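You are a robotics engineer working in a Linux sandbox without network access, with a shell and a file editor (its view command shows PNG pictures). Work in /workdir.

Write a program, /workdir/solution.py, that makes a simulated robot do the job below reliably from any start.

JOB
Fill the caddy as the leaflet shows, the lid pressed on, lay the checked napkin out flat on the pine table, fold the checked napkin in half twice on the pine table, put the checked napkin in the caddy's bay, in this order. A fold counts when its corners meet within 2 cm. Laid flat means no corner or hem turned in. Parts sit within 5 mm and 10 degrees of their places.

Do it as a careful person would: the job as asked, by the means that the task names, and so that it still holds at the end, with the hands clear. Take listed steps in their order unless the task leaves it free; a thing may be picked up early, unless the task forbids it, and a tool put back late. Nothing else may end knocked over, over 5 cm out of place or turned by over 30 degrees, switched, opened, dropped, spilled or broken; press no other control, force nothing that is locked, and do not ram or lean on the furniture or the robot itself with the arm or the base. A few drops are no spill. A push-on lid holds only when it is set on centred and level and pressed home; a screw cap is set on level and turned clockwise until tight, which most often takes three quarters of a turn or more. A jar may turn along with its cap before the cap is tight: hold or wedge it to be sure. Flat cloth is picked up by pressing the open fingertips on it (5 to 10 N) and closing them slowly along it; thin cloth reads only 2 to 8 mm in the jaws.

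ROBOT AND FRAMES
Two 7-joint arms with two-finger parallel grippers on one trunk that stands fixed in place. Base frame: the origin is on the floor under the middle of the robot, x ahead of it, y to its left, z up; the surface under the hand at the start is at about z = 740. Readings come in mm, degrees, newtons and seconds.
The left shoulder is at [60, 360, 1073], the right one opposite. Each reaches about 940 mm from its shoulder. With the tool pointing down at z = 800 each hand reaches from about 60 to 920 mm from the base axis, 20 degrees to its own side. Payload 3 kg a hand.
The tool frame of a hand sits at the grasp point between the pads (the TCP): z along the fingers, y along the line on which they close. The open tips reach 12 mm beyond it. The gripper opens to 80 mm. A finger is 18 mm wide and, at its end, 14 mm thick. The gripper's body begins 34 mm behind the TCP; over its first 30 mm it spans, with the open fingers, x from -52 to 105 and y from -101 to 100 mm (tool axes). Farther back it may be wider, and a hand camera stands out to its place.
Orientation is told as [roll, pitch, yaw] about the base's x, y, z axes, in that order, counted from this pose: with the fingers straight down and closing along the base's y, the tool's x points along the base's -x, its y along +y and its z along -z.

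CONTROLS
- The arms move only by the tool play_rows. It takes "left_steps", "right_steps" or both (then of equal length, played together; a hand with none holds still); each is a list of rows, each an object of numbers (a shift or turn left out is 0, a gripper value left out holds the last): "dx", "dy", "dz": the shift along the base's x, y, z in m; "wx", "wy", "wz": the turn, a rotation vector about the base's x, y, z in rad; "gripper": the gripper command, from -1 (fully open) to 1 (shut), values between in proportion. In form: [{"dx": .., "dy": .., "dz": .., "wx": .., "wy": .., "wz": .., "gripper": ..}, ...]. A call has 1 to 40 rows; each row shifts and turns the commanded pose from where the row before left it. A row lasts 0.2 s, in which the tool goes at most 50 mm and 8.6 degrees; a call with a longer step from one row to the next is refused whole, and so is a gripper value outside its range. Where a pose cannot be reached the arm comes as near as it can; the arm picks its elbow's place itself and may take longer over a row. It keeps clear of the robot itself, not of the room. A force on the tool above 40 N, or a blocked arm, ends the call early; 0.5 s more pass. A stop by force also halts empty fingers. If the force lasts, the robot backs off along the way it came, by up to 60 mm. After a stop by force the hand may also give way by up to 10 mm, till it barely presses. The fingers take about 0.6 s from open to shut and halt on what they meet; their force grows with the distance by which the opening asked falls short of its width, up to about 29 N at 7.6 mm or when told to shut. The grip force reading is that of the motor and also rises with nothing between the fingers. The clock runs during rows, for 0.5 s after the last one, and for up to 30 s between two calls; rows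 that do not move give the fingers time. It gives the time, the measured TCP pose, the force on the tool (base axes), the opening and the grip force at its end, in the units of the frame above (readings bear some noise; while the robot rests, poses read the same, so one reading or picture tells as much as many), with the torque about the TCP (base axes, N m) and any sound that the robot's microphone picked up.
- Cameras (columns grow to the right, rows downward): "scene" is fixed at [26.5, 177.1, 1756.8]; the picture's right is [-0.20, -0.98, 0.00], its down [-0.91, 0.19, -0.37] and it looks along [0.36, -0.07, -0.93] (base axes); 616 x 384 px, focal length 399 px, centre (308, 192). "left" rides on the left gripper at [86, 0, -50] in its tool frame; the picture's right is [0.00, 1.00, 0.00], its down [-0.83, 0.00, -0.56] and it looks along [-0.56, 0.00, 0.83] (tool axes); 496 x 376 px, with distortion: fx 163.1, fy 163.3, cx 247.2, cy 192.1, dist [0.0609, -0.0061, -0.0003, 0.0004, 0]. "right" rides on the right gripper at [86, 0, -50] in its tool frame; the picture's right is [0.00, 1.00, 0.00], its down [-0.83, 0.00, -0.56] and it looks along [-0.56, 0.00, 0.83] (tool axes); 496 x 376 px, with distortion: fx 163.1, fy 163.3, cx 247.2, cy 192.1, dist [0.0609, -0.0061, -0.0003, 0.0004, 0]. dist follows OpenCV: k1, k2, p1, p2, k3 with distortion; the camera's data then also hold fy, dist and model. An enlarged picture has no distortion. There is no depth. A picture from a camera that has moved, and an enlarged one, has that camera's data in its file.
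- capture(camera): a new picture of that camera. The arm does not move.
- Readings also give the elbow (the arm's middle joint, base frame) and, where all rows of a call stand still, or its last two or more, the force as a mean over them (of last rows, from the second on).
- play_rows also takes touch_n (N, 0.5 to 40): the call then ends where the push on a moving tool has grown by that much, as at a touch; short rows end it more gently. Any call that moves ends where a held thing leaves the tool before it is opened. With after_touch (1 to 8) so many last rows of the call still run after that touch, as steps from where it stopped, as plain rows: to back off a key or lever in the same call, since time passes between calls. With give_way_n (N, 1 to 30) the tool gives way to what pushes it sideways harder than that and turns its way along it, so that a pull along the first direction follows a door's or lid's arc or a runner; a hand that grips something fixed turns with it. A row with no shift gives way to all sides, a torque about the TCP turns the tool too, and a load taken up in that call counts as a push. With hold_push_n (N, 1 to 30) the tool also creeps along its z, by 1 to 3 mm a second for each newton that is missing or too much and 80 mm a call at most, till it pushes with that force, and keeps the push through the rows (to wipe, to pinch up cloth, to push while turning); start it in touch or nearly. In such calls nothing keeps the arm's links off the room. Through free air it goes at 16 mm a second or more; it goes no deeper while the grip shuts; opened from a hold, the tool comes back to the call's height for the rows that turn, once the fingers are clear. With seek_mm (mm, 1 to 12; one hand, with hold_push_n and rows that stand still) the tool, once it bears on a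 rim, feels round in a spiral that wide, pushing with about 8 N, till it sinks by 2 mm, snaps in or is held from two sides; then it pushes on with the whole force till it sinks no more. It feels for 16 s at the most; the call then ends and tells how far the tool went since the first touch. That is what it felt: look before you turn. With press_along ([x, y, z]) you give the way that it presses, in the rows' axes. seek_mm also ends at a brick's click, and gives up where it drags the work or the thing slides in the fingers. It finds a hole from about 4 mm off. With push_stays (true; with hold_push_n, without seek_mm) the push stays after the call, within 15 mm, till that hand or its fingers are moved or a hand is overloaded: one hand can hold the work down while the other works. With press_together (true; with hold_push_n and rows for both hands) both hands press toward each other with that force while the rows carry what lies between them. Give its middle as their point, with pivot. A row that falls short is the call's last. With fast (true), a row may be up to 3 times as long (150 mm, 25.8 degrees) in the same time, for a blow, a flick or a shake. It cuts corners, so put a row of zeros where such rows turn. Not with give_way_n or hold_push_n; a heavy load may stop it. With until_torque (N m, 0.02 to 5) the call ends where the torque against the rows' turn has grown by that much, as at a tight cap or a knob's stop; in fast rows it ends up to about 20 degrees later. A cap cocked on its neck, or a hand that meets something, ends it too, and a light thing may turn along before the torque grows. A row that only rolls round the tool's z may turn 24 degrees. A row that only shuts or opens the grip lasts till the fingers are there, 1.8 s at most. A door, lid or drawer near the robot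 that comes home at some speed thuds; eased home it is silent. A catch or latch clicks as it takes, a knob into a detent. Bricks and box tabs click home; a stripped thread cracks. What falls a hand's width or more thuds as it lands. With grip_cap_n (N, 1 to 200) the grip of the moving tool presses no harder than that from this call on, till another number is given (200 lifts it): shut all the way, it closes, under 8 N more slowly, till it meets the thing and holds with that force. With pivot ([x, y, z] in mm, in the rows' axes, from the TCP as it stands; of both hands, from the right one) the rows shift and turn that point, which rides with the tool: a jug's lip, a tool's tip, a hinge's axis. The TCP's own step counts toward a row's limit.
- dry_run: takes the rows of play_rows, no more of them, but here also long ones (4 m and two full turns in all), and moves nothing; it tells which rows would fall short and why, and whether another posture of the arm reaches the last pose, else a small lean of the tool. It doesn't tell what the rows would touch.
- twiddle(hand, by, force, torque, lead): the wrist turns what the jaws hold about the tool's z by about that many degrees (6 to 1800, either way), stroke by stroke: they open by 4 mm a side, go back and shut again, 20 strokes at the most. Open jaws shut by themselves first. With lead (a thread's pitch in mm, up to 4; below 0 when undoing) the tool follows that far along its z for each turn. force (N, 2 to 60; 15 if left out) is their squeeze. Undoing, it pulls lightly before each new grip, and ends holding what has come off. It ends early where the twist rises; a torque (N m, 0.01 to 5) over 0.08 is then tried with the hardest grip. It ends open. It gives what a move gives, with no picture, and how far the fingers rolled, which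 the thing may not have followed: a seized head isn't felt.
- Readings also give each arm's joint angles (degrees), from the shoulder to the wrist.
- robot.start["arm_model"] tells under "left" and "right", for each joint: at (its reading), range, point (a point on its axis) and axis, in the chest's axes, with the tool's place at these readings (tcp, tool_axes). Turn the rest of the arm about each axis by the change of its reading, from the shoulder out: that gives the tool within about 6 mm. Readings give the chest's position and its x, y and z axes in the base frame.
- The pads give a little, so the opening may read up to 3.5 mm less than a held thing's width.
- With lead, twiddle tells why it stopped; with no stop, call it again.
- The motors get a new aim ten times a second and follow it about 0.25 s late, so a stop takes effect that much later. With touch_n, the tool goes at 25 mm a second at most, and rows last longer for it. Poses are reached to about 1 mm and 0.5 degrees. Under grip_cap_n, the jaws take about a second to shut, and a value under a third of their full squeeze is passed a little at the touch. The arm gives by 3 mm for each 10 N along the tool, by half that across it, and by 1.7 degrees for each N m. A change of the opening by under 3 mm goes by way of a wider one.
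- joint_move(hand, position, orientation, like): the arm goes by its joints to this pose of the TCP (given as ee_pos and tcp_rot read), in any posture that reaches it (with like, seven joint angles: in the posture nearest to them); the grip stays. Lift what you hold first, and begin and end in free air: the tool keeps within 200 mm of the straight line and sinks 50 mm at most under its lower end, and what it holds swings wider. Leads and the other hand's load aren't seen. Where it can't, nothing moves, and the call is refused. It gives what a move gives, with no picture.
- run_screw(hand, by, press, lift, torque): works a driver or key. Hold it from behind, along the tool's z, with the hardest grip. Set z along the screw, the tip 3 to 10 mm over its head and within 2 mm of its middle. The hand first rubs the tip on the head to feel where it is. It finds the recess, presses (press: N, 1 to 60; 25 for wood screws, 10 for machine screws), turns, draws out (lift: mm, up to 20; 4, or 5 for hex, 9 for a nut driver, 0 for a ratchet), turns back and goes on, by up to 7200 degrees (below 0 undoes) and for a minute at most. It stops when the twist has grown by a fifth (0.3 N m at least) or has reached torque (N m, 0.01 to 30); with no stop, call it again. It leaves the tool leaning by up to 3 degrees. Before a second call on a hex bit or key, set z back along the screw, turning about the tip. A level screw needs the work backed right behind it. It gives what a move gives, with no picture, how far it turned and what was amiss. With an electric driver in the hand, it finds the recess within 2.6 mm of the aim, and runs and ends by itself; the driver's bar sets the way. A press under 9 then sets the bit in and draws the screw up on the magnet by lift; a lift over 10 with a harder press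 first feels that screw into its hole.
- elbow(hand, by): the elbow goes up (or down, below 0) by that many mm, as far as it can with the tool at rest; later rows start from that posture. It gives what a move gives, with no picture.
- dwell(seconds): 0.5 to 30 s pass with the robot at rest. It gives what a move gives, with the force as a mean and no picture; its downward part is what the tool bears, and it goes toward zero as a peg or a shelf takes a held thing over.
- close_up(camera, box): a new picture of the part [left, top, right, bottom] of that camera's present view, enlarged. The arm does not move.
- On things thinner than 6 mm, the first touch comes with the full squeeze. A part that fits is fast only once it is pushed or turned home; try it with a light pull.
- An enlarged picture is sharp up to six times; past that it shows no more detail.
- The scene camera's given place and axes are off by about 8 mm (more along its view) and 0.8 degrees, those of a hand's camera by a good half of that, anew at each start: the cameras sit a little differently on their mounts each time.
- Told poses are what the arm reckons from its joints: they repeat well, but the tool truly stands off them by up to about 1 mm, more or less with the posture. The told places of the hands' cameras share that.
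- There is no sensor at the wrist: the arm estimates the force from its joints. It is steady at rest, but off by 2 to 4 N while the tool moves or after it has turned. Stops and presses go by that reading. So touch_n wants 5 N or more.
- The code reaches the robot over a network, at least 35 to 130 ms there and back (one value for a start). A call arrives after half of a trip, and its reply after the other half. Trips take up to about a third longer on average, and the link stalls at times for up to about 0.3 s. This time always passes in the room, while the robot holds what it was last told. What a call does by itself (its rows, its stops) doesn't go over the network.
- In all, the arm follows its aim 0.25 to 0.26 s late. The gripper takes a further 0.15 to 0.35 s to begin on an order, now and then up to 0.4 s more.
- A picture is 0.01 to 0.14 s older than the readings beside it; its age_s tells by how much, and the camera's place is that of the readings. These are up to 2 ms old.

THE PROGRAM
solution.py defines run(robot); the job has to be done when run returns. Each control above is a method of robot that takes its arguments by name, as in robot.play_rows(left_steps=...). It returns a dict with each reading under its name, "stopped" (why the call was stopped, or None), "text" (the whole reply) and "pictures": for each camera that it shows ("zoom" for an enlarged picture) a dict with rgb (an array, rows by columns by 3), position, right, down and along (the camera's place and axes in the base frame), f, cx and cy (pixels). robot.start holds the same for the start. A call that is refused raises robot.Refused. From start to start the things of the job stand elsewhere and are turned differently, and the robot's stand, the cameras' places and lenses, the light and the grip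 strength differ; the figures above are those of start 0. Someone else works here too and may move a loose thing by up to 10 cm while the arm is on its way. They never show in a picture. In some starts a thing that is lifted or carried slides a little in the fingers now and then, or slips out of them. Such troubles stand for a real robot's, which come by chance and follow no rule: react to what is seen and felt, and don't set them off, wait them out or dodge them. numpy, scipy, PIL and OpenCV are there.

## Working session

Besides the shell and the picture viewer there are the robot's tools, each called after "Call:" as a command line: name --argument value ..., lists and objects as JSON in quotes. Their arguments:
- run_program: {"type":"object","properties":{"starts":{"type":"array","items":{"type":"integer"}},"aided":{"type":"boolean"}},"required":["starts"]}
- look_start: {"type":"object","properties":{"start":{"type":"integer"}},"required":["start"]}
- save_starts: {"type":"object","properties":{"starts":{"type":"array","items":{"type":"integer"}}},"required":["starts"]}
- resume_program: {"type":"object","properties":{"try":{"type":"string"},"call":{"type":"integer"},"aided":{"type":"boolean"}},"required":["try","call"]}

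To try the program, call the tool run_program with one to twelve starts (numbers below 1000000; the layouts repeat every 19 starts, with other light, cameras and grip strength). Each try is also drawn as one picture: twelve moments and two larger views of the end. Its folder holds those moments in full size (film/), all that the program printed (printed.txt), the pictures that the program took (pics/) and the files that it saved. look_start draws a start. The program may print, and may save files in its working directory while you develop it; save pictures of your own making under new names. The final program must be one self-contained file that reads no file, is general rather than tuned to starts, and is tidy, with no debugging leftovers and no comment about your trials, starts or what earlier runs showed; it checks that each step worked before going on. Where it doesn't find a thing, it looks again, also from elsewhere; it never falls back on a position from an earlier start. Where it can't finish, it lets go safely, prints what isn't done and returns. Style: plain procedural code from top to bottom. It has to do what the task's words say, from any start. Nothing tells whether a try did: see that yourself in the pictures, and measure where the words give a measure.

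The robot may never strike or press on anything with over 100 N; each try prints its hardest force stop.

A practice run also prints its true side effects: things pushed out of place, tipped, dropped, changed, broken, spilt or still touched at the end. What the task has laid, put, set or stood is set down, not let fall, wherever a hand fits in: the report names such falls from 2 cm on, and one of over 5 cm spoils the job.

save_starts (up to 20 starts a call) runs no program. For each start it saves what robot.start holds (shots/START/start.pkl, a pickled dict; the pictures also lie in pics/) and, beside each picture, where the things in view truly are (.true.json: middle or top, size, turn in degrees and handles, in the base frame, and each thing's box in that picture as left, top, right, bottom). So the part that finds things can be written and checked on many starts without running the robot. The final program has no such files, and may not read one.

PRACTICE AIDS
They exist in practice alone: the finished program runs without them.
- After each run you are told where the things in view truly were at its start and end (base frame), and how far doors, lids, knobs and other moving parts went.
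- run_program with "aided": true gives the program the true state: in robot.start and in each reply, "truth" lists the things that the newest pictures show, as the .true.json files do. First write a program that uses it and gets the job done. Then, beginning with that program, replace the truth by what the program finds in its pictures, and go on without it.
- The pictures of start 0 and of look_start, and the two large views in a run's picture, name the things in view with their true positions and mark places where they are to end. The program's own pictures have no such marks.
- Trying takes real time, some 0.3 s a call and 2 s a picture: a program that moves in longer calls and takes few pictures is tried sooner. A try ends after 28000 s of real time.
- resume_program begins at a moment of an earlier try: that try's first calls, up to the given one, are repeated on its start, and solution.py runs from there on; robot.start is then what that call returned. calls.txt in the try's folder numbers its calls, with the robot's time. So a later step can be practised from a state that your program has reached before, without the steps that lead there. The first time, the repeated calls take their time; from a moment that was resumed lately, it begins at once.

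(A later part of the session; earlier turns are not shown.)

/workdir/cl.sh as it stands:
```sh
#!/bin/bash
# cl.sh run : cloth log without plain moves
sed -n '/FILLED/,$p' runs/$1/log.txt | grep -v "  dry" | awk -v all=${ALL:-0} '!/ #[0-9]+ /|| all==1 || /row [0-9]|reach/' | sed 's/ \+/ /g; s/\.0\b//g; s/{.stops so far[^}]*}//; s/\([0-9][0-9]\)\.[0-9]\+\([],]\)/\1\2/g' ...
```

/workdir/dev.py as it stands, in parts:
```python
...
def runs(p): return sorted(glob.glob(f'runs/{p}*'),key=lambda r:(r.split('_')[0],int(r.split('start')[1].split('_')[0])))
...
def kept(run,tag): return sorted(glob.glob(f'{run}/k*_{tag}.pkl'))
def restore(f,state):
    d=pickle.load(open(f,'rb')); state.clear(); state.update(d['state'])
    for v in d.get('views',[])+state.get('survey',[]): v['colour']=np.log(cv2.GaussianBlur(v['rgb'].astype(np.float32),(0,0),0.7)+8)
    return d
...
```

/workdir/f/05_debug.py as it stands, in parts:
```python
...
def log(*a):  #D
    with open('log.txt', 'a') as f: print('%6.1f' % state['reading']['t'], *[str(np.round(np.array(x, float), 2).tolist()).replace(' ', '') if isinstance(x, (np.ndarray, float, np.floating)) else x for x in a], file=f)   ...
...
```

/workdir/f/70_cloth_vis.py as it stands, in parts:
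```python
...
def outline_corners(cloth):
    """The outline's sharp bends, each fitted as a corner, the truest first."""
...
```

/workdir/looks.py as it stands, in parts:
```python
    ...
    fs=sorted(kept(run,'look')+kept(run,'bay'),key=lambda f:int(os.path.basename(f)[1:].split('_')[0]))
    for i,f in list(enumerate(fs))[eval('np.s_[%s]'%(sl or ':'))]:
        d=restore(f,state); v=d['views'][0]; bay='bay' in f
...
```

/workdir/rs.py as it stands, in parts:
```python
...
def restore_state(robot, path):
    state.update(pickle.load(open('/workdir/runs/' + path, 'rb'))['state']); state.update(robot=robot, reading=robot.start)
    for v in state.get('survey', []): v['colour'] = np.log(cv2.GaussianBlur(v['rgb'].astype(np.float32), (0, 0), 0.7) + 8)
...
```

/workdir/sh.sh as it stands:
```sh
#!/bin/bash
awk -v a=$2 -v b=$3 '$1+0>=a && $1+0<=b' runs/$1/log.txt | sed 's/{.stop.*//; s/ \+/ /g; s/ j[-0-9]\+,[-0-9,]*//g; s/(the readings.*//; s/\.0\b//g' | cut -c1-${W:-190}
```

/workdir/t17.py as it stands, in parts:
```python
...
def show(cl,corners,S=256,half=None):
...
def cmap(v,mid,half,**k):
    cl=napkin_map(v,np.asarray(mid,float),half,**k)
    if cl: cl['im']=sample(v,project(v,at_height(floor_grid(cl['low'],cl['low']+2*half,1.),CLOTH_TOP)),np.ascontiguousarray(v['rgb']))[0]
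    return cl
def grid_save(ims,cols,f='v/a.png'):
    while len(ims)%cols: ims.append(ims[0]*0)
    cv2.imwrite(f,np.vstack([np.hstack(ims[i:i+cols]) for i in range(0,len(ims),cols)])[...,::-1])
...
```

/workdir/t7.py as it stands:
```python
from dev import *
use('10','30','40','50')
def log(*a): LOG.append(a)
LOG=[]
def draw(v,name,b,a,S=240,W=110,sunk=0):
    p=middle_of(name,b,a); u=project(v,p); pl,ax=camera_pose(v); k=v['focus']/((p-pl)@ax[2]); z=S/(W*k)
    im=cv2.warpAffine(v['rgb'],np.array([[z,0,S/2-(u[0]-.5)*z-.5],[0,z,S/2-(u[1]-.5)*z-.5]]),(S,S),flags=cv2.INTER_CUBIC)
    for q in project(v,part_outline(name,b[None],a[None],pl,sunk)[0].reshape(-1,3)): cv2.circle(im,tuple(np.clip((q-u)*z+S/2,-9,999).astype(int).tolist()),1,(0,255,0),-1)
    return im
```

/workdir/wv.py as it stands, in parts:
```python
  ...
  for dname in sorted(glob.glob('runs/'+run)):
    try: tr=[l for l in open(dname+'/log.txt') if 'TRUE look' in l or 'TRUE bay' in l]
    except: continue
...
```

```bash
cd /workdir; cat > flat.py <<'E'
import sys; sys.path.insert(0,'/workdir')
from t17 import *
import re
# flat.py cols size run...   looks up to the first FLAT
cols,S=map(int,sys.argv[1:3]); ims=[]
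for a in sys.argv[3:]:
  pre,_,sl=a.partition('@')
  for run in runs(pre):
    txt=open(os.path.join(run,'log.txt') if os.path.exists(os.path.join(run,'log.txt')) else 'runs/%s/log.txt'%run).read()
    n=txt.split('FLAT')[0].count('TRUE look')
    fs=sorted(kept(run,'look'),key=lambda f:int(os.path.basename(f)[1:].split('_')[0]))[:n]
    last=None
    for i,f in list(enumerate(fs))[eval('np.s_[%s]'%(sl or ':'))]:
        d=restore(f,state); v=d['views'][0]
        cl=cmap(v,d['middle'],240)
        if cl is None: continue
        if last is not None and np.linalg.norm(cl['middle']-last[0])<2 and abs(cl['share']-last[1])<.01: continue
        last=cl['middle'],cl['share']
        im=show(cl,[c for c in outline_corners(cl) if c['score']>.55],S=S)
        cv2.putText(im,'%d/%d'%(num(run),i),(3,18),0,.6,(255,255,0),2); ims.append(im)
grid_save(ims,cols)
E
python3 flat.py 6 300 048_start76 048_start78 048_start81 048_start83
```

```text
(no output)
```

View /workdir/v/a.png

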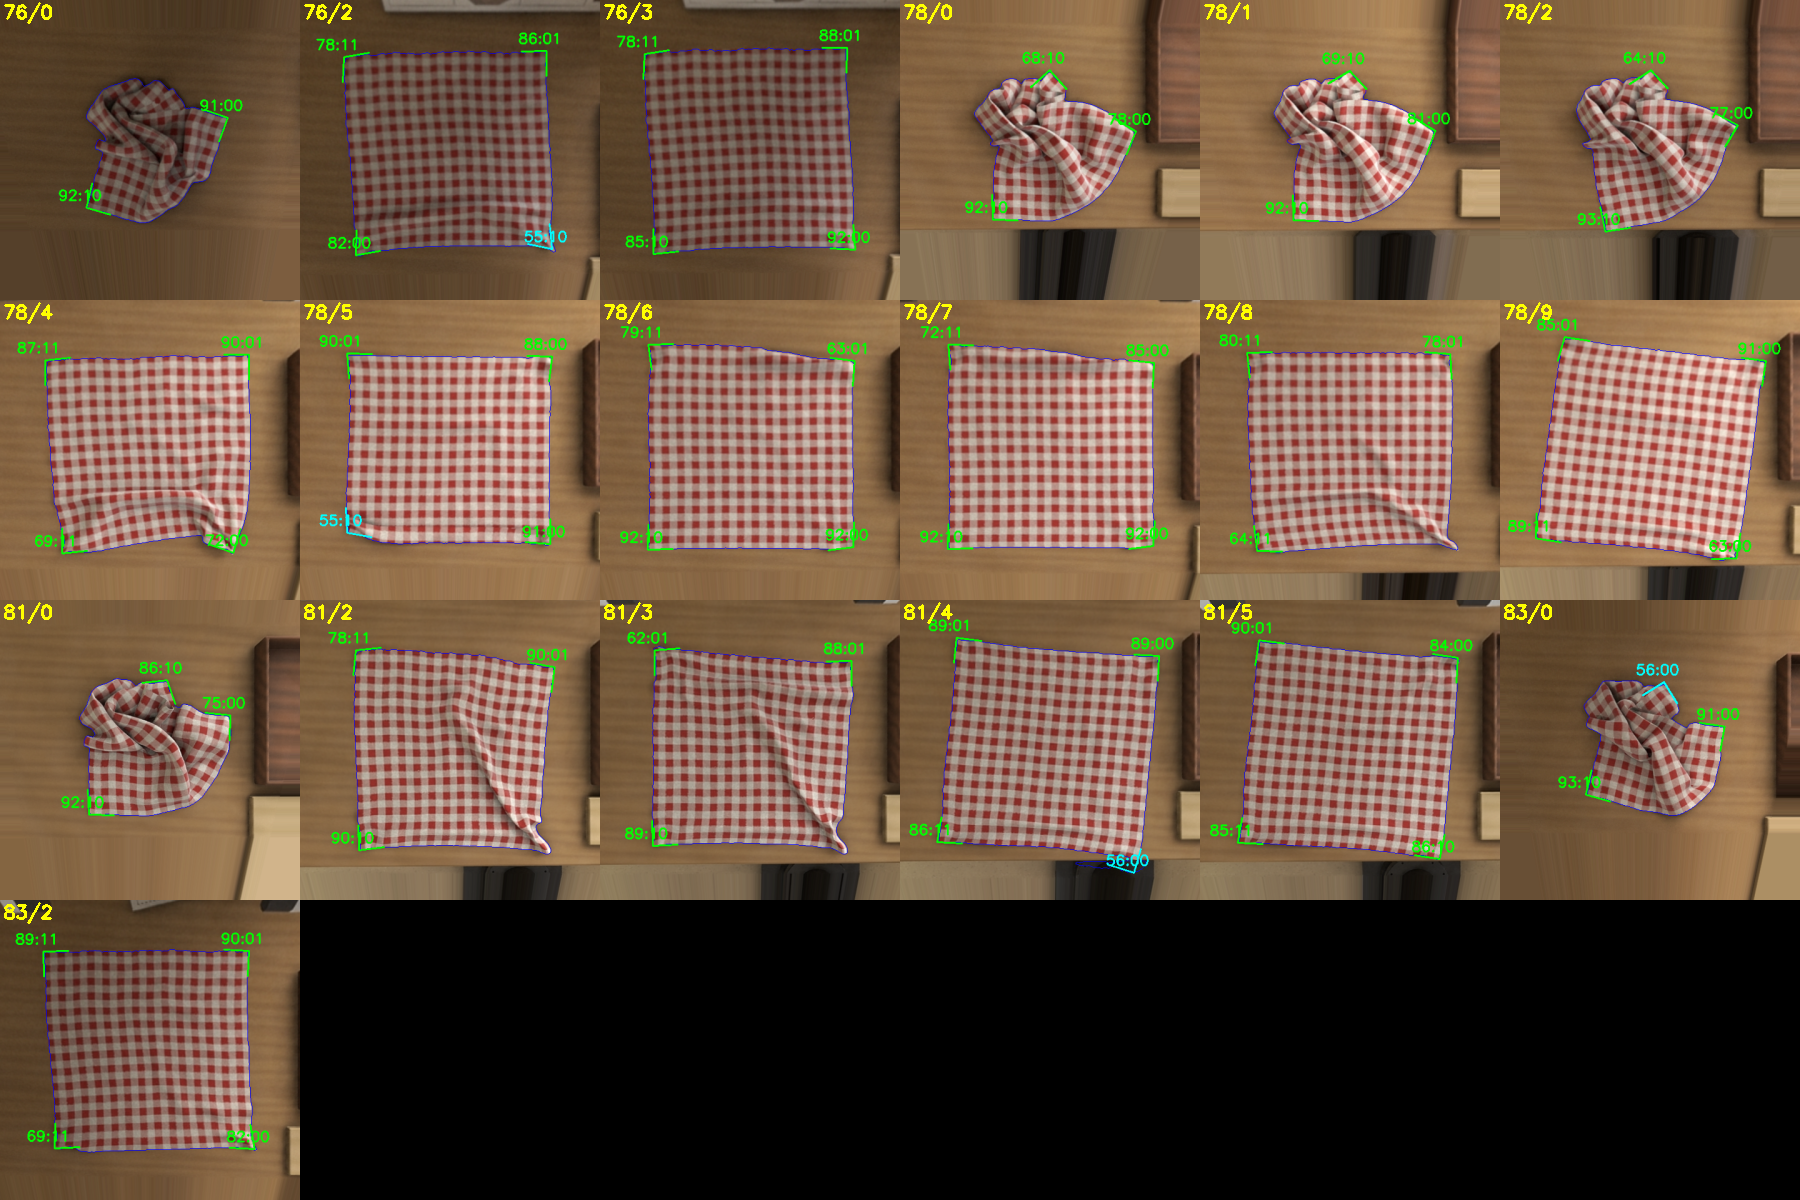

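```bash
cd /workdir; for s in 85 86 87 89 94; do echo "=== $s"; W=110 ./cl.sh 048_start$s | sed '/FLAT/q' | grep -v "press\|still [a-z]* [1-9][0-9]\+ \[[0-9],[0-9]\| #\|confirm\|elbow\|corners\|scores" | sed 's/TRUE look.*\]\] /T /; s/QUAD \[\[[^ ]* /Q /; s/\(pairs [^ ]*\).*/\1/' | tr '\n' ';'; echo; done; python3 flat.py 7 270 048_start85 048_start86 048_start87 048_start89 048_start94
```

```text
=== 85
 204.8 FILLED 316.22 [394,35]; 210.3 T 0.35 790; 212.1 T 0.35 790; 212.1 pairs 68n:355,229-498,14; 223.1 still right 110 [1.21,2,4.05]; 252.9 pinch 0 1.8; 262.5 T 0.34 790; 262.5 pairs 60n:353,228-501,20; 298.4 pinch 0 2.1; 307.8 T 0.33 790; 307.8 pairs 25n:348,228-490,21; 354.1 pinch 1 2.1; 357.7 half 111.75 False; 373 T 0.7 776; 373 pairs 122f:722,334-647,24; 407.2 pinch 2.1 0; 417.5 T 0.69 777; 417.5 pairs 75f:712,324-635,27; 449.7 pinch 2.1 1.8; 454.6 half 146.6 True; 470.8 T 0.98 753; 470.8 Q [325,325,320,325] [3,1,1,3] 2.66 1.02 weave 0.79; 482.2 T 0.98 752; 482.2 Q [326,325,320,324] [3,1,1,2] 2.65 1.02 weave 0.8; 482.2 FLAT;
=== 86
 497.7 FILLED 311.22 [393,17]; 502.8 T 0.33 801; 504.3 T 0.33 801; 504.3 pairs 27n:439,239-511,17; 515.5 still right 95 [6.4,9.22,10]; 541.2 pinch 1.7 2.5; 548 half 124.85 True; 563.3 T 0.9 765; 563.3 Q [287,315,335,303] [2,1,11,5] 10.99 0.93 weave 0.02; 563.3 pairs 119f:703,329-691,2; 599.4 pinch 2.1 0; 610.6 T 0.89 764; 610.6 Q [291,318,337,293] [2,1,12,9] 11.58 0.93 weave 0; 610.6 pairs 78f:701,327-675,6; 644.9 pinch 2.1 2.3; 650 half 149.1 True; 666.7 T 0.97 754; 666.7 Q [327,324,318,323] [2,4,2,3] 4.43 1.02 weave 0.81; 666.7 FLAT;
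=== 87
 195 FILLED 311.65 [394,72]; 198 T 0.28 815; 199.4 T 0.28 815; 199.4 pairs 34n:392,339-554,145; 207.6 still right 90 [4.47,5.39,6.71]; 241.7 pinch 0 1.7; 251.4 T 0.27 794; 251.4 pairs 26n:401,338-559,139; 255.6 still left 121 [1.41,2.24,3.1]; 260.6 still right 89 [4.12,5,5.95]; 287.4 pinch 2.3 2; 293.2 half 134.4 True; 308.9 T 0.76 765; 308.9 pairs 111f:674,365-621,45; 344.5 pinch 1.7 0; 354.7 T 0.77 764; 354.7 pairs 88f:667,366-626,46; 389 pinch 0 1.2; 399.5 T 0.75 764; 399.5 pairs 101f:657,364-621,43; 429.8 pinch 1.7 1.7; 435.4 half 152.75 True; 451.6 T 0.95 753; 451.6 Q [318,314,320,321] [6,1,5,9] 9.29 0.99 weave 0.81; 472.7 T 0.95 752; 472.7 Q [319,317,321,320] [6,2,0,10] 9.61 0.99 weave 0.8; 472.7 FLAT;
=== 89
 178.7 FILLED 276.5 [346,223]; 183.4 T 0.33 793; 185.8 T 0.33 793; 185.8 pairs 25n:305,490-401,275; 185.8 drag left [310,479] [316,563]; 210.5 T 0.44 790; 210.5 pairs 69n:298,566-350,262; 220.9 still right 81 [6.4,15,19]; 252.3 pinch 1.8 1.8; 258.6 half 151.5 True; 276.5 T 0.91 760; 276.5 Q [308,318,327,288] [1,3,10,3] 10.4 0.93 weave 0; 276.5 pairs 121f:664,537-634,212; 312.4 pinch 2.1 0; 323 T 0.91 759; 323 Q [312,314,323,291] [0,3,5,3] 7.01 0.94 weave 0.03; 323 pairs 85f:638,217-347,224; 357.1 pinch 1.7 1.8; 364.6 half 147.25 True; 382.6 T 0.9 764; 382.6 Q [315,324,320,290] [5,2,4,3] 5.72 0.95 weave 0.64; 382.6 pairs 80n:352,542-368,220; 431.7 pinch 0 2; 442.9 T 0.9 764; 442.9 Q [309,324,325,288] [1,2,5,1] 5.36 0.95 weave 0.52; 442.9 pairs 75f:674,552-646,222; 447 drag right [639,232] [576,205]; 462.1 T 0.9 760; 462.1 Q [316,333,324,269] [1,3,13,1] 12.59 0.93 weave 0.51; 462.1 pairs 94f:685,504-595,193; 497.3 pinch 1.7 1.7; 502.5 half 156.25 True; 523.1 T 0.97 760; 523.1 Q [319,320,322,321] [6,0,2,2] 7.66 1 weave 0.83; 549.7 T 0.98 750; 549.7 Q [320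,323,322,319] [3,0,3,2] 6.73 1.01 weave 0.84; 549.7 FLAT;
=== 94
 211.2 FILLED 318.5 [394,57]; 214.2 T 0.35 788; 215.6 T 0.35 788; 215.6 pairs 51n:407,285-552,83; 226.6 still right 108 [1.41,7.58,13]; 258.2 pinch 1.9 2.2; 265.1 half 145.45 True; 281.3 T 0.86 767; 281.3 pairs 114f:709,362-670,42; 290.8 still left 108 [1.41,2,2]; 317.4 pinch 1.9 1.9; 322.7 half 149.7 True; 339.3 T 0.95 753; 339.3 Q [324,317,322,313] [5,1,1,3] 6.02 1 weave 0.67; 373.5 T 0.96 752; 373.5 Q [324,321,322,312] [5,1,1,1] 7.02 1 weave 0.69; 373.5 pairs 115f:717,369-709,41; 409.8 pinch 0 1.9; 422.2 T 0.96 751; 422.2 Q [326,320,319,321] [8,1,1,4] 8.15 1.01 weave 0.81; 422.2 pairs 118f:718,368-707,48; 454.2 pinch 0 1.9; 465.2 T 0.95 751; 465.2 Q [325,320,323,315] [7,1,6,7] 8.73 1 weave 0.54; 465.2 pairs 88f:713,360-704,49; 502.1 pinch 1.9 1.9; 507.4 half 147.35 True; 524 T 0.93 755; 524 Q [327,312,323,303] [0,3,0,6] 6.45 0.98 weave 0.83; 524 pairs 76f:704,85-403,53; 565.6 pinch 1.9 1.9; 570.9 half 135.45 True; 587.9 T 0.95 757; 587.9 Q [322,323,319,327] [5,0,0,25] 24.89 1.01 weave 0.71; 617.6 T 0.96 753; 617.6 Q [322,321,325,326] [5,4,1,30] 29.55 1.01 weave 0.66; 617.6 pairs 76n:414,367-434,40; 633 still left 102 [1.71,3.61,5]; 660.8 pinch 1.9 1.9; 666.1 half 135.5 True; 683.9 T 0.98 760; 683.9 Q [326,323,325,325] [1,9,1,2] 8.56 1.03 weave 0.82; 704.5 T 0.99 752; 704.5 Q [326,323,326,325] [0,3,1,2] 3.26 1.03 weave 0.82; 704.5 FLAT;
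```

View /workdir/v/a.png

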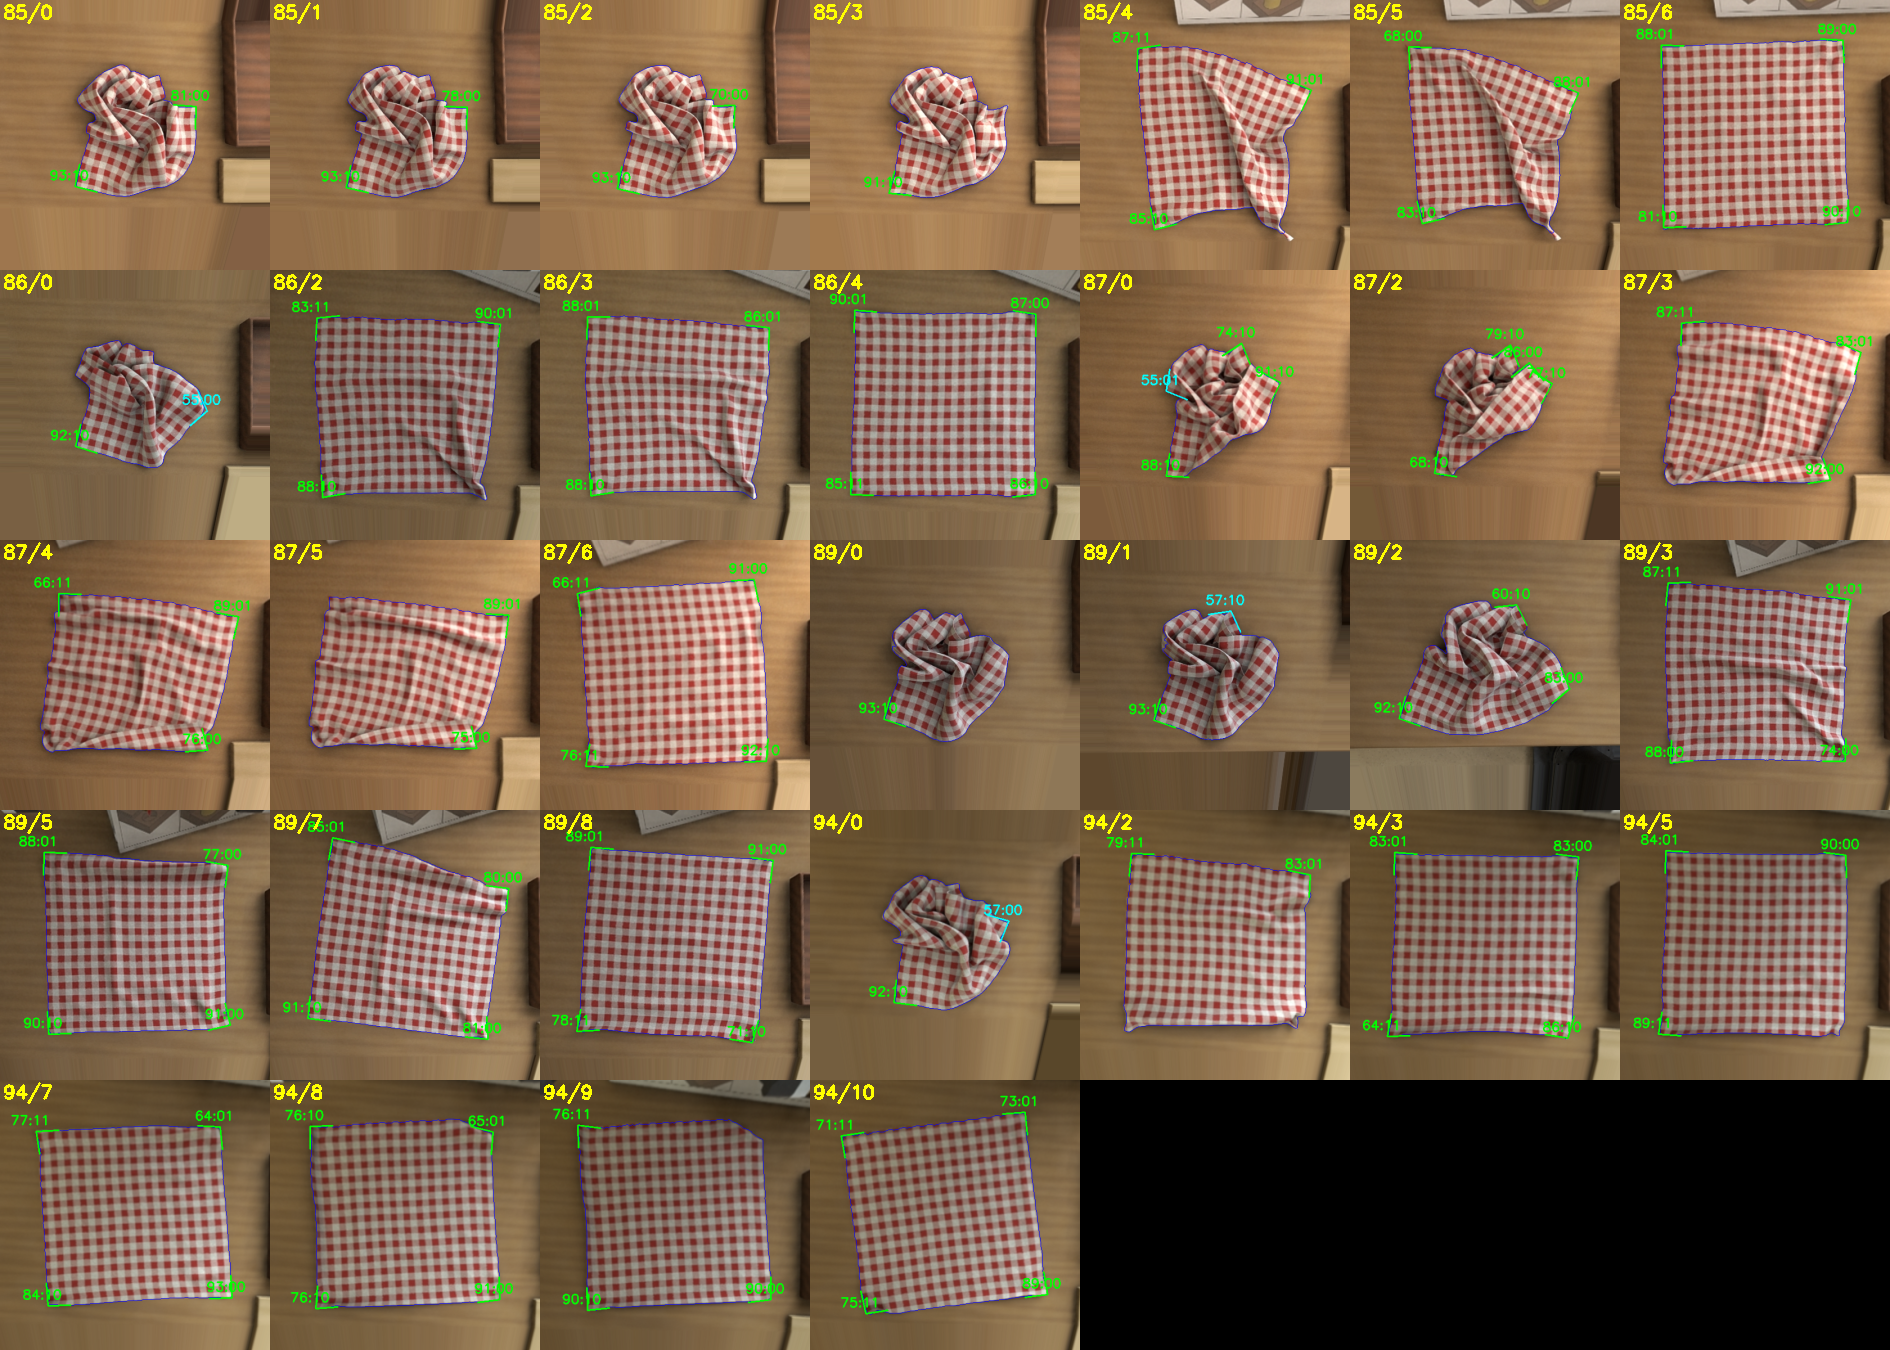

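```bash
cd /workdir; W=200 ./sh.sh 048_start85 223 253; echo; W=200 ./sh.sh 048_start86 572 600
```

```text
 223.1 #171 {'right hand out of reach, approached as far as the arm can': 'row 1'}
 223.1 still right 110 [1.21,2,4.05]
 225.4 #174 L[364,216.7,763.8][0.2,0.1,-57.5] F[1.1,0.6,1] g42.1 R[491.6,24.3,763.8][0.1,0.1,135.2] F[-6.8,2.5,1.1] g41.6 
 227.5 #175 L[364.3,216.2,753.3][0.2,-0.1,-57.6] F[-3.6,0.9,23.2] g42.1 R[491.3,24.3,752.2][0,0,135.2] F[-6.4,2.1,7.6] g41.6 
 227.5 press 0.3 -0.8
 228.9 #176 
 228.9 press 0 0
 230.5 #177 R[491,23.6,752.4][0,0,135.2] F[-5.7,3.3,2.3] g31.7 row 2 (right hand): force passed its limit at 40 N 
 231.8 #178 R[491.2,23.9,752.3][0,0,135.2] F[-5.4,3.3,4.4] g34.6 
 232.8 #179 
 234.4 #180 R[490.7,24.5,752.2][0,0,135.2] F[-5.3,3.1,4.4] g28.1 
 236.1 #181 R[490.7,24.7,752.2][0,0,135.2] F[-4.6,3.3,4.8] g21.1 
 237.6 #182 R[490.4,24.7,752.2][0,0,135.2] F[-5.5,3.2,1.3] g14 row 2 (right hand): force passed its limit at 40 N 
 238.4 #183 
 239.3 #184 
 240.4 #185 R[490.4,24.8,752.2][0,0,135.2] F[-6.6,1.9,3.7] g4.4 row 2 (right hand): force passed its limit at 40 N 
 241.7 #186 R[490.5,24.9,752.2][0,0,135.2] F[-6,2,5] g6.8 
 242.7 #187 
 244 #188 R[490.5,23.7,752.4][0,0,135.2] F[-5.9,2.3,5.4] g1.8 
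 245.4 #189 L[364,217.4,754.4][0.2,0.1,-57.5] F[0.9,-0.4,-1] g35.1 
 246.7 #190 L[364,217.4,754.4][0.2,0.1,-57.5] F[0.8,-0.3,-1] g28.1 
 248.1 #191 L[363.9,217.4,754.5][0.2,0.1,-57.5] F[0.8,-0.4,-1.1] g21.1 
 249.4 #192 L[363.9,217.4,754.5][0.3,0.1,-57.5] F[0.7,-0.5,-1.4] g14 
 250.8 #193 L[363.8,217.4,754.5][0.3,0.1,-57.5] F[0.6,-0.4,-1.5] g8.1 
 251.9 #194 L[363.8,217.4,754.6][0.3,0.1,-57.5] F[0.7,-0.5,-1.6] g0 
 252.9 #195 L[364,217.4,769.7][0.3,0.1,-57.5] F[1.7,-0.8,-1.4] g0 R[490.5,24.1,768.8][0,0,135.2] F[-5.8,1.6,1.6] g1.8 
 252.9 pinch 0 1.8

 573.5 #381 R[686.6,16.8,819.3][2.2,-0.1,87.9] F[0.5,0,0.2] g79.6 
 573.5 still left 109 [1,1,1]
 573.5 still right 108 [1,1,2]
 575.9 #384 L[698.7,315.9,763.9][-2.2,0,-92] F[1.1,2,2.3] g34.4 R[688.1,17.4,764.1][1.7,0.2,87.9] F[0.1,1,-0.2] g34.4 
 578.1 #385 L[697.8,315,753.4][-1.8,0,-92] F[-2.2,1.2,8.8] g33.8 R[687.7,17.7,753.7][0.7,0.2,87.9] F[-2.6,2.1,5.7] g34.4 
 578.1 press 0.4 0.7
 579.5 #386 R[684.7,16.4,753.6][1.7,0.2,87.9] F[1.2,-0.1,5.7] g25.5 
 581.2 #387 R[679.7,16.2,753.8][1.8,0.1,87.9] F[0.7,0.3,1.6] g15.4 row 2 (right hand): the held thing left the tool 
 582.6 #388 R[680.4,17,753.6][1.8,0,87.9] F[-0.7,-0.2,4.4] g17.5 
 583.7 #389 
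 585.9 #390 R[675,17.2,753.7][1.6,-0.2,87.8] F[0.2,0.6,5.5] g8.2 
 591.7 #391 R[671.2,17.5,754][1.5,-0.2,87.8] F[0.7,0.5,4.8] g0 
 593.1 #392 L[694,315.5,753.4][-1.8,0,-92] F[1.6,1.7,1.5] g25.3 
 595.5 #393 L[690.2,315.4,753.4][-1.8,0,-92] F[0.7,2,0.1] g16.9 
 596.9 #394 L[685.7,315.7,753.5][-1.7,0,-92] F[0.7,2.4,1.4] g7.8 
 598.3 #395 L[681.8,315.3,753.5][-1.7,0,-92] F[-0.1,1.5,2.3] g2.1 
 599.4 #396 L[681.4,316.4,769][-1.7,0,-92] F[0.4,1.4,2.5] g2.1 R[670.4,16.8,767.3][1.6,-0.1,87.8] F[0.1,1.2,-0.7] g0 
 599.4 pinch 2.1 0
```

```bash
cd /workdir; grep -l hold_push_n src/* x*.py f/* /tmp/f_backup*/* 2>/dev/null; grep -n "hold_push_n" src/* x*.py f/* | cut -c1-220 | head -20; ls runs | sed 's/_start.*//' | uniq -c | tr '\n' ' '; cat rs.py; cat x10.py
```

```text
src/e1.py
src/e2.py
src/lib.py
f/60_fill.py
/tmp/f_backup_0830/60_fill.py
/tmp/f_backup_0945/60_fill.py
/tmp/f_backup_1225/60_fill.py
/tmp/f_backup_1310/60_fill.py
/tmp/f_backup_1400/60_fill.py
src/e1.py:14:    r = call('play_rows', left_steps=[row()] * 3 + [row(g=g) for g in np.linspace(27, 0, 10)] + [row()] * 3, hold_push_n=7); rep('shut'); print(r['text'])
src/e2.py:4:    r = call('play_rows', **{hand + '_steps': [row()] * 4 + [row(g=g) for g in np.linspace(g0, 0, n + 1)[1:]] + [row()] * 2}, hold_push_n=push); rep('shut', hand); print('real', time.time()-t)
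src/lib.py:112:        call('play_rows', **{h + '_steps': rows}, hold_push_n=push); rep('shut', h)
f/60_fill.py:275:        call('play_rows', **{hand + '_steps': [row()] * 5}, press_along=[0, 0, -1], seek_mm=4, hold_push_n=25 if name == 'lid' else 10)
f/60_fill.py:327:        call('play_rows', **{hand + '_steps': [row()] * 8}, press_along=[0, 0, -1], hold_push_n=25)
      1 002       1 003       3 004       6 005      12 006       6 007      10 008      10 009       8 010       8 011       8 012      10 013       9 014       1 015       1 016       1 017       1 018      12 019      12 020       1 021       1 022       1 023       1 024       1 025       1 026       1 027       1 028       1 029       1 030       1 031       1 032       1 033       1 034       1 035       1 036       1 037       1 038       1 039       1 040       1 041       1 042       1 043       1 044       1 045       1 046       1 047      12 048 import pickle, os
V = {}
def restore_state(robot, path):
    state.update(pickle.load(open('/workdir/runs/' + path, 'rb'))['state']); state.update(robot=robot, reading=robot.start)
    for v in state.get('survey', []): v['colour'] = np.log(cv2.GaussianBlur(v['rgb'].astype(np.float32), (0, 0), 0.7) + 8)
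def variant():
    for k in range(100):
        try: os.close(os.open('/workdir/cnt/%d' % k, os.O_CREAT | os.O_EXCL)); return k
        except FileExistsError: pass
def run(robot):
    try: experiment(robot)
    except Exception:
        import traceback; log('CRASH', traceback.format_exc()); print('CRASH', traceback.format_exc()[-200:])
def experiment(robot):
    restore_state(robot, '020_start58/k11_look.pkl')
    log('FILLED', V); state['napkin'] = work_corner() + 160
    travel('right', np.array([321, 58, 860.]), tool(30), 70); move('right', np.array([321, 58, 790.])); set_gap(['right'], 0)
    go([{'right': (np.array([321, 58, 880.]),)}, {'right': (np.array([740, -200, 880.]),)}, {'right': (np.array([740, -200, 791.]),)}]); set_gap(['right'], 70); move('right', np.array([740, -200, 880.]))
    cloth = look_at_napkin(); log('FLAT')
    cloth = fold_twice(cloth)
    log(cloth and put_in_bay(cloth))
```

```bash
cd /workdir; for r in $(ls runs | sed 's/_start.*//' | uniq); do n=$(cat runs/${r}_*/log.txt 2>/dev/null | grep -E "^ *[0-9.]+ pinch [0-9. ]+$" | awk '{for(i=3;i<=NF;i++){t++; if($i<0.9)m++}} END{if(t)print m+0"/"t}'); [ -n "$n" ] && echo -n "$r:$n  "; done; echo; grep -n "def press_on" -A32 /tmp/f_backup_1400/80_napkin.py
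```

```text
029:0/3  030:0/2  031:0/4  032:0/3  033:0/4  036:0/3  037:0/1  038:0/1  039:0/1  040:0/1  041:0/1  042:0/2  045:0/4  046:0/4  047:0/5  048:17/145  
65:def press_on(grips, gap, force=7):
66-    """Set the fingertips down on the cloth with about this force."""
67-    def push(hand):
68-        return state['reading'][hand + '_contact_force'][2]
69-
70-    if not persist([{hand: (at_height(point, TABLE + height), turned, gap) for hand, (point, turned) in grips.items()}
71-                    for height in (45, 24, 24, 24, 24)], step=20):
72-        return False
73-    unloaded = {hand: push(hand) for hand in grips}
74-    for _ in range(2):
75-        if go([{hand: (at_height(point, PRESS_HEIGHT),) for hand, (point, _) in grips.items()}] + [dict.fromkeys(grips, ())] * 3, step=3):
76-            break
77-    for _ in range(3):
78-        missing = {hand: force + unloaded[hand] - push(hand) for hand in grips}
79-        log('   press', *missing.values())  #D
80-        if max(missing.values()) < 1.5:
81-            break
82-        call('play_rows', **{hand + '_steps': [row(-np.clip(0.35 * missing[hand], 0, 1.5) * UP)] + [row()] * 3 for hand in grips})
83-    return all(position(hand)[2] < PRESS_HEIGHT + 14 for hand in grips)
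84-
85-
86-def pinch(grips, gap, force=7, creep=None, shut=0):
87-    """Press the open fingertips on the cloth, shut them slowly and lift a little; tells whether all hold cloth.
88-
89-    A hand that is given a direction to creep in goes that way as it shuts, so that its leading finger stays put."""
90-    if not press_on(grips, gap, force):
91-        return False
92-    for width in np.linspace(gap, shut, int(gap // 7) + 1)[1:]:
93-        shifts = {hand: at_height((creep or {}).get(hand, np.zeros(2)) * (gap - width) / 2, 0) for hand in grips}
94-        for _ in range(3):
95-            if state['reading']['stopped']:
96-                shifts = {hand: shifts[hand] - np.clip(position(hand)[2] - PRESS_HEIGHT - 1, 0, 3) * UP for hand in grips}
97-            if not call('play_rows', **{hand + '_steps': [row(shifts[hand]), row(gap=width)] for hand in grips})['stopped']:
```

```bash
cd /workdir; cat src/e2.py | head -30; sed -n 100,120p src/lib.py; ls runs/004_* | head -20; for d in runs/003_* runs/004_*; do echo == $d; cat $d/printed.txt | cut -c1-220 | head -14; done
```

```text
def pinch(hand, p, R, g0, push=7, n=6):
    go([{hand: ([p[0], p[1], 790], R, g0)}, {hand: ([p[0], p[1], 758], R)}]); 
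    t=time.time()
    r = call('play_rows', **{hand + '_steps': [row()] * 4 + [row(g=g) for g in np.linspace(g0, 0, n + 1)[1:]] + [row()] * 2}, hold_push_n=push); rep('shut', hand); print('real', time.time()-t)
    call('close_up', camera=hand, box=[150, 170, 350, 320])
    move(hand, pos(hand) + [0, 0, 50], step=20); rep('lift', hand)
    call('close_up', camera=hand, box=[120, 150, 380, 346])
    return gap(hand) > 0.5

def run(robot):
    begin(robot)
    for g0, inn, dyaw in ((50, 36, 0), (50, 25, 90), (70,45,0)):
        C = corners(); mid = np.array(S['truth']['checked napkin']['centre'])
        c = C[3]
        u = mid - c; u[2] = 0; u /= np.linalg.norm(u)
        p = c + u * inn
        yaw = np.degrees(np.arctan2(u[1], u[0])) + dyaw
        R = tool(yaw)
        print('variant', g0, inn, dyaw)
        if pinch('left', p, R, g0):
            move('left', [mid[0] - 30, mid[1], 1000], step=30); rep('lift')
            move('left', [mid[0] - 30, mid[1], 1280], tool(0), step=30); rep('lift')
            move('right', [mid[0] - 30, mid[1] - 380, 1000], tool(90, -56)); rep('look', 'right')
            call('capture', camera='right'); rep('hang')
            call('capture', camera='left')
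            call('capture', camera='scene')
            break

def wrap(a, period=360.0):
    return (a + period / 2) % period - period / 2

def xyz(p, z):
    return np.array([p[0], p[1], z], float)

def pinch(grips, g0=50, push=7, n=6):
    """grips {hand:(p,R)}"""
    go([{h: (xyz(p, 810), R, g0) for h, (p, R) in grips.items()}, {h: (xyz(p, 758), R) for h, (p, R) in grips.items()}])
    rows = [row()] * 4 + [row(g=g) for g in np.linspace(g0, 0, n + 1)[1:]] + [row()] * 2
    for h in grips:
        call('play_rows', **{h + '_steps': rows}, hold_push_n=push); rep('shut', h)
    return all(gap(h) > 0.5 for h in grips)

def overview(hand, P, height=330, yaw=0, g=80):
    R = tool(yaw, 25)
    cam = xyz(P, 740 + height) + turn(UP, yaw) @ np.array([10, 0, 0])
    move(hand, cam - R @ np.array([86, 0, -50]), R, g)
    return call('close_up', camera=hand, box=[98, 20, 398, 247])['pictures']['zoom']

runs/004_start4:
calls.txt
film
film.png
pics
printed.txt
solution.py

runs/004_start6:
calls.txt
film
film.png
pics
printed.txt
solution.py

runs/004_start7:
calls.txt
film
film.png
== runs/003_start6
yaw -46.51540790002213
above t 2.1 [479.3, 303.1, 800.4] [0.1, -0.1, -46.5] F [1.3, 1.9, 0.5] gap 29.9 0.0 None | [[584, 255, 741], [640, 205, 759], [558, 131, 741], [460, 323, 744]] 0.32 793.0
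near t 2.9 [479.9, 302.7, 760.0] [0.0, -0.1, -46.4] F [1.5, -0.2, 1.6] gap 29.9 0.1 None | [[584, 255, 741], [640, 205, 759], [558, 131, 741], [460, 323, 744]] 0.32 793.0
stopped: stopped in row 4 (left hand): the force on the tool changed by as much as was asked; the commanded pose now lies on the row's line, as far along as the tool got
touch t 4.3 [479.6, 302.6, 754.1] [0.0, -0.1, -46.4] F [-0.4, 0.6, 0.6] gap 29.9 0.1 stopped in row 4 (left hand): the force on the tool changed by as much as was asked; the commanded pose now lies on the row's line, as 
shut t 15.9 [480.1, 302.5, 753.7] [0.1, 0.1, -46.8] F [-3.2, 1.1, 14.1] gap 2.2 0.2 None | [[584, 255, 741], [640, 205, 760], [563, 123, 741], [471, 324, 752]] 0.32 795.0
t: 15.9
left_ee_pos: [480.1, 302.5, 753.7]
left_tcp_rot: [0.1, 0.1, -46.8]
left_contact_force: [-3.2, 1.1, 14.1]
left_mean force: [-0.77, 1.08, 6.94]
left_ft_torque: [-0.13, -0.06, -0.13]
left_finger_gap: 2.2
left_finger_force: 0.2
== runs/004_start4
variant 50 36 0
shut t 7.2 [488.7, 387.8, 753.4] [-0.1, 0.1, -55.2] F [0.4, -2.5, 1.3] gap 2.2 21.3 None | [[588, 322, 741], [623, 239, 742], [535, 167, 741], [483, 417, 749]] 0.34 793.0
real 23.44819164276123
lift t 8.5 [488.3, 388.6, 801.2] [0.0, 0.0, -55.2] F [0.0, -1.4, -0.1] gap 2.2 21.0 None | [[588, 322, 741], [623, 239, 742], [514, 161, 742], [482, 419, 796]] 0.35 800.0
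lift t 10.7 [518.6, 302.2, 999.4] [0.1, 0.1, -55.2] F [-0.1, -2.6, -0.9] gap 2.2 21.2 None | [[549, 320, 743], [626, 239, 741], [422, 221, 741], [513, 332, 995]] 0.18 999.0
lift t 13.3 [518.3, 302.5, 1280.5] [0.0, -0.3, 0.1] F [-0.9, -0.8, -0.6] gap 1.8 20.6 None | [[528, 305, 1018], [582, 312, 871], [497, 317, 969], [491, 314, 1274]] 0.14 1280.0
look t 16.4 [518.2, -78.1, 999.8] [0.0, -56.2, 90.0] F [0.4, 3.4, -0.5] gap 79.9 0.1 None | [[529, 308, 1017], [586, 301, 871], [504, 330, 969], [491, 314, 1274]] 0.14 1279.0
hang t 16.4 [518.3, 302.5, 1280.2] [0.0, -0.2, -0.1] F [0.0, 0.1, -0.6] gap 1.8 21.3 None | [[529, 308, 1017], [586, 302, 871], [504, 329, 969], [491, 314, 1274]] 0.14 1279.0
== runs/004_start6
variant 50 36 0
shut t 6.9 [485.5, 296.9, 753.7] [0.1, -0.2, -46.5] F [-4.1, 0.1, 19.8] gap 1.8 41.2 None | [[584, 255, 741], [640, 205, 760], [562, 122, 741], [477, 321, 757]] 0.31 794.0
real 21.328796863555908
lift t 8.2 [484.5, 297.0, 801.2] [0.0, -0.1, -46.5] F [1.6, 0.5, 0.2] gap 1.8 41.0 None | [[584, 255, 741], [640, 205, 760], [552, 113, 741], [474, 322, 804]] 0.32 804.0
lift t 10.4 [522.1, 224.9, 1000.5] [0.1, -0.1, -46.6] F [0.7, 1.1, 0.0] gap 1.8 41.0 None | [[584, 258, 741], [642, 183, 764], [412, 117, 741], [511, 250, 1003]] 0.23 1003.0
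lift t 13.0 [522.7, 226.9, 1278.7] [-0.1, 0.1, 0.1] F [-0.5, 1.0, -0.5] gap 1.8 41.2 None | [[544, 253, 995], [490, 258, 852], [504, 169, 973], [498, 235, 1282]] 0.11 1282.0
look t 16.2 [521.6, -154.5, 1000.6] [-0.2, -56.0, 89.9] F [-0.2, 2.2, 3.0] gap 79.9 0.1 None | [[550, 257, 994], [484, 270, 854], [503, 189, 971], [498, 235, 1282]] 0.11 1282.0
hang t 16.2 [522.4, 226.6, 1278.9] [-0.1, 0.0, 0.0] F [-0.9, 0.3, 0.2] gap 1.8 40.8 None | [[550, 256, 994], [485, 269, 854], [503, 189, 971], [498, 235, 1282]] 0.11 1282.0
== runs/004_start7
variant 50 36 0
shut t 5.7 [468.2, 382.6, 753.6] [-0.1, -0.2, -43.8] F [-2.1, -0.2, 5.5] gap 1.9 22.9 None | [[563, 352, 741], [618, 285, 741], [539, 182, 741], [450, 399, 757]] 0.31 795.0
real 17.016491174697876
lift t 6.9 [467.4, 382.4, 801.2] [-0.2, -0.1, -43.9] F [-0.7, -0.9, 0.3] gap 1.9 23.2 None | [[563, 352, 741], [618, 285, 741], [530, 179, 741], [449, 399, 804]] 0.33 804.0
lift t 9.1 [503.6, 319.9, 1000.4] [-0.1, -0.1, -43.9] F [-1.8, 0.0, 1.2] gap 1.9 22.8 None | [[562, 352, 741], [616, 288, 741], [421, 186, 744], [485, 337, 1004]] 0.18 1004.0
lift t 11.8 [502.1, 320.0, 1279.8] [0.0, 0.2, -0.3] F [0.1, -0.7, 0.2] gap 1.9 23.2 None | [[531, 360, 992], [459, 348, 854], [481, 285, 971], [476, 320, 1287]] 0.11 1287.0
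look t 15.0 [503.2, -58.8, 1000.8] [-0.6, -56.3, 90.6] F [-3.5, 1.0, 1.3] gap 80.0 0.1 None | [[536, 356, 992], [464, 353, 853], [488, 279, 970], [476, 320, 1286]] 0.11 1286.0
hang t 15.0 [502.1, 320.0, 1279.6] [0.0, 0.1, -0.3] F [-0.4, 0.5, 1.2] gap 1.9 22.8 None | [[536, 357, 992], [465, 353, 853], [488, 280, 970], [476, 320, 1286]] 0.11 1286.0
```

```bash
cd /workdir; cat > ps.py <<'E'
import re,sys,glob,numpy as np
# ps.py run [all]: the pinches, one line a hand
SH={'L':(60,360),'R':(60,-360)}
rx=re.compile(r'([LR])\[([^\]]*)\]\[([^\]]*)\] F\[([^\]]*)\] g([\d.]+)')
tot={}
for f in sorted(glob.glob('runs/%s*/log.txt'%sys.argv[1])):
    lines=open(f).read().split('\n'); phase='flat'
    for i,l in enumerate(lines):
        if 'FLAT' in l: phase='fold'
        if 'TRUE bay' in l: phase='flat'
        m=re.match(r'\s*([\d.]+) pinch ([\d. ]+)$',l)
        if not m: continue
        res=list(map(float,m.group(2).split())); j=i
        while 'press' not in lines[j]: j-=1
        while 'press' in lines[j] or not re.search(r',76[3-5]\.\d\]',lines[j]):
            j-=1
            if i-j>60: break
        for h,r in zip('LR',res):
            ev=[]; stops=0
            for k in lines[j:i]:
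                if ('left' if h=='L' else 'right')+' hand): force passed' in k: ev.append('!')
                if ('left' if h=='L' else 'right')+' hand): the held' in k: ev.append('~')
                for mm in rx.finditer(k):
                    if mm.group(1)==h:
                        p=np.array(eval(mm.group(2))); F=eval(mm.group(4)); rot=eval(mm.group(3))
                        ev.append('%.1f/%d/%d'%(p[2]-750,F[2],float(mm.group(5))))
            rad=np.linalg.norm(p[:2]-SH[h]); key=(phase,h,'near' if rad<400 else 'mid' if rad<700 else 'far')
            t=tot.setdefault(key,[0,0]); t[0]+=r<0.9; t[1]+=1
            if r<0.9 or len(sys.argv)>2 and eval(sys.argv[2]): print(f[5:16].replace('_start','/'),m.group(1),phase,h,'r%d y%d'%(rad,rot[2]),r,' '.join(ev))
print(tot)
E
python3 ps.py 048
```

```text
048/76 623.4 flat L r457 y-96 0.5 14.6/3/34 3.4/10/34 3.3/10/25 3.4/10/17 3.7/11/7 3.6/12/0 16.7/0/0
048/78 232.0 flat L r319 y-44 0.0 14.1/0/42 3.8/0/42 ! 3.2/0/45 2.8/21/42 4.8/0/35 4.6/-1/28 4.6/0/21 4.6/0/14 4.7/0/6 4.6/0/0 19.3/-2/0
048/78 284.3 flat L r307 y-32 0.0 14.0/0/41 3.2/24/41 3.8/0/34 3.5/0/27 3.7/-1/20 3.6/0/13 3.8/0/7 3.6/0/0 19.9/-1/0
048/81 299.4 flat R r767 y85 0.4 10.9/0/33 3.2/4/33 3.2/5/25 3.5/4/17 3.5/5/6 3.7/2/0 19.5/0/0
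048/81 401.1 flat L r622 y-95 0.0 13.9/0/33 3.1/6/33 3.2/2/26 3.0/3/17 3.2/5/9 3.1/4/0 17.2/0/0
048/83 345.9 fold L r346 y-87 0.0 14.1/1/33 3.2/7/33 4.1/4/24 ! 3.9/8/16 4.5/3/7 ! 4.1/1/0 4.6/2/0 17.0/1/0
048/85 252.9 flat L r335 y-57 0.0 13.8/1/42 3.3/23/42 4.4/-1/35 4.4/-1/28 4.5/-1/21 4.5/-1/14 4.5/-1/8 4.6/-1/0 19.7/-1/0
048/85 298.4 flat L r333 y-56 0.0 13.8/0/42 3.7/0/42 ! 3.3/2/34 4.6/-1/28 4.6/-1/21 4.7/-1/14 4.7/0/6 4.7/0/0 19.7/-1/0
048/85 407.2 flat R r697 y76 0.0 14.4/1/33 2.9/7/33 3.1/7/23 3.1/7/17 ~ 3.4/2/7 3.4/4/0 18.5/0/0
048/86 599.4 flat R r717 y87 0.0 14.1/0/34 3.7/5/34 3.6/5/25 ~ 3.8/1/15 3.6/4/17 3.7/5/8 4.0/4/0 17.3/0/0
048/87 241.7 flat L r347 y-21 0.0 14.0/1/41 3.3/13/41 ! 3.3/4/34 3.3/3/27 3.3/3/20 3.4/2/14 3.5/2/6 3.6/3/0 19.2/0/0
048/87 344.5 flat R r688 y80 0.0 12.9/0/34 3.1/3/33 3.0/2/25 3.1/3/17 3.0/2/8 3.3/4/0 17.5/-1/0
048/87 389.0 flat L r584 y-97 0.0 14.3/0/34 3.0/4/34 3.1/6/26 3.2/7/17 3.6/5/8 3.6/6/8 ~ 14.9/-1/0
048/89 312.4 flat R r805 y84 0.0 14.4/-2/34 4.9/4/33 5.0/1/25 4.9/1/16 5.0/2/7 5.3/1/0 16.5/-3/0
048/89 431.7 flat L r349 y-41 0.0 14.2/0/42 3.8/19/42 4.3/0/35 4.7/0/28 4.8/0/21 4.8/0/14 4.8/0/6 4.8/0/0 19.4/0/0
048/94 409.8 flat L r703 y176 0.0 14.2/-1/34 3.5/6/33 3.2/4/25 3.4/4/17 3.2/3/7 3.5/4/0 ~ 14.3/0/0
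048/94 454.2 flat L r635 y-91 0.0 14.2/0/34 3.1/5/34 3.4/5/26 3.4/4/15 3.4/4/8 3.8/4/0 16.7/-1/0
{('flat', 'L', 'near'): [6, 17], ('flat', 'R', 'far'): [3, 24], ('fold', 'L', 'near'): [1, 20], ('fold', 'R', 'mid'): [0, 20], ('flat', 'L', 'mid'): [4, 32], ('flat', 'R', 'mid'): [2, 23], ('fold', 'L', 'mid'): [0, 7], ('flat', 'L', 'far'): [1, 2]}
```

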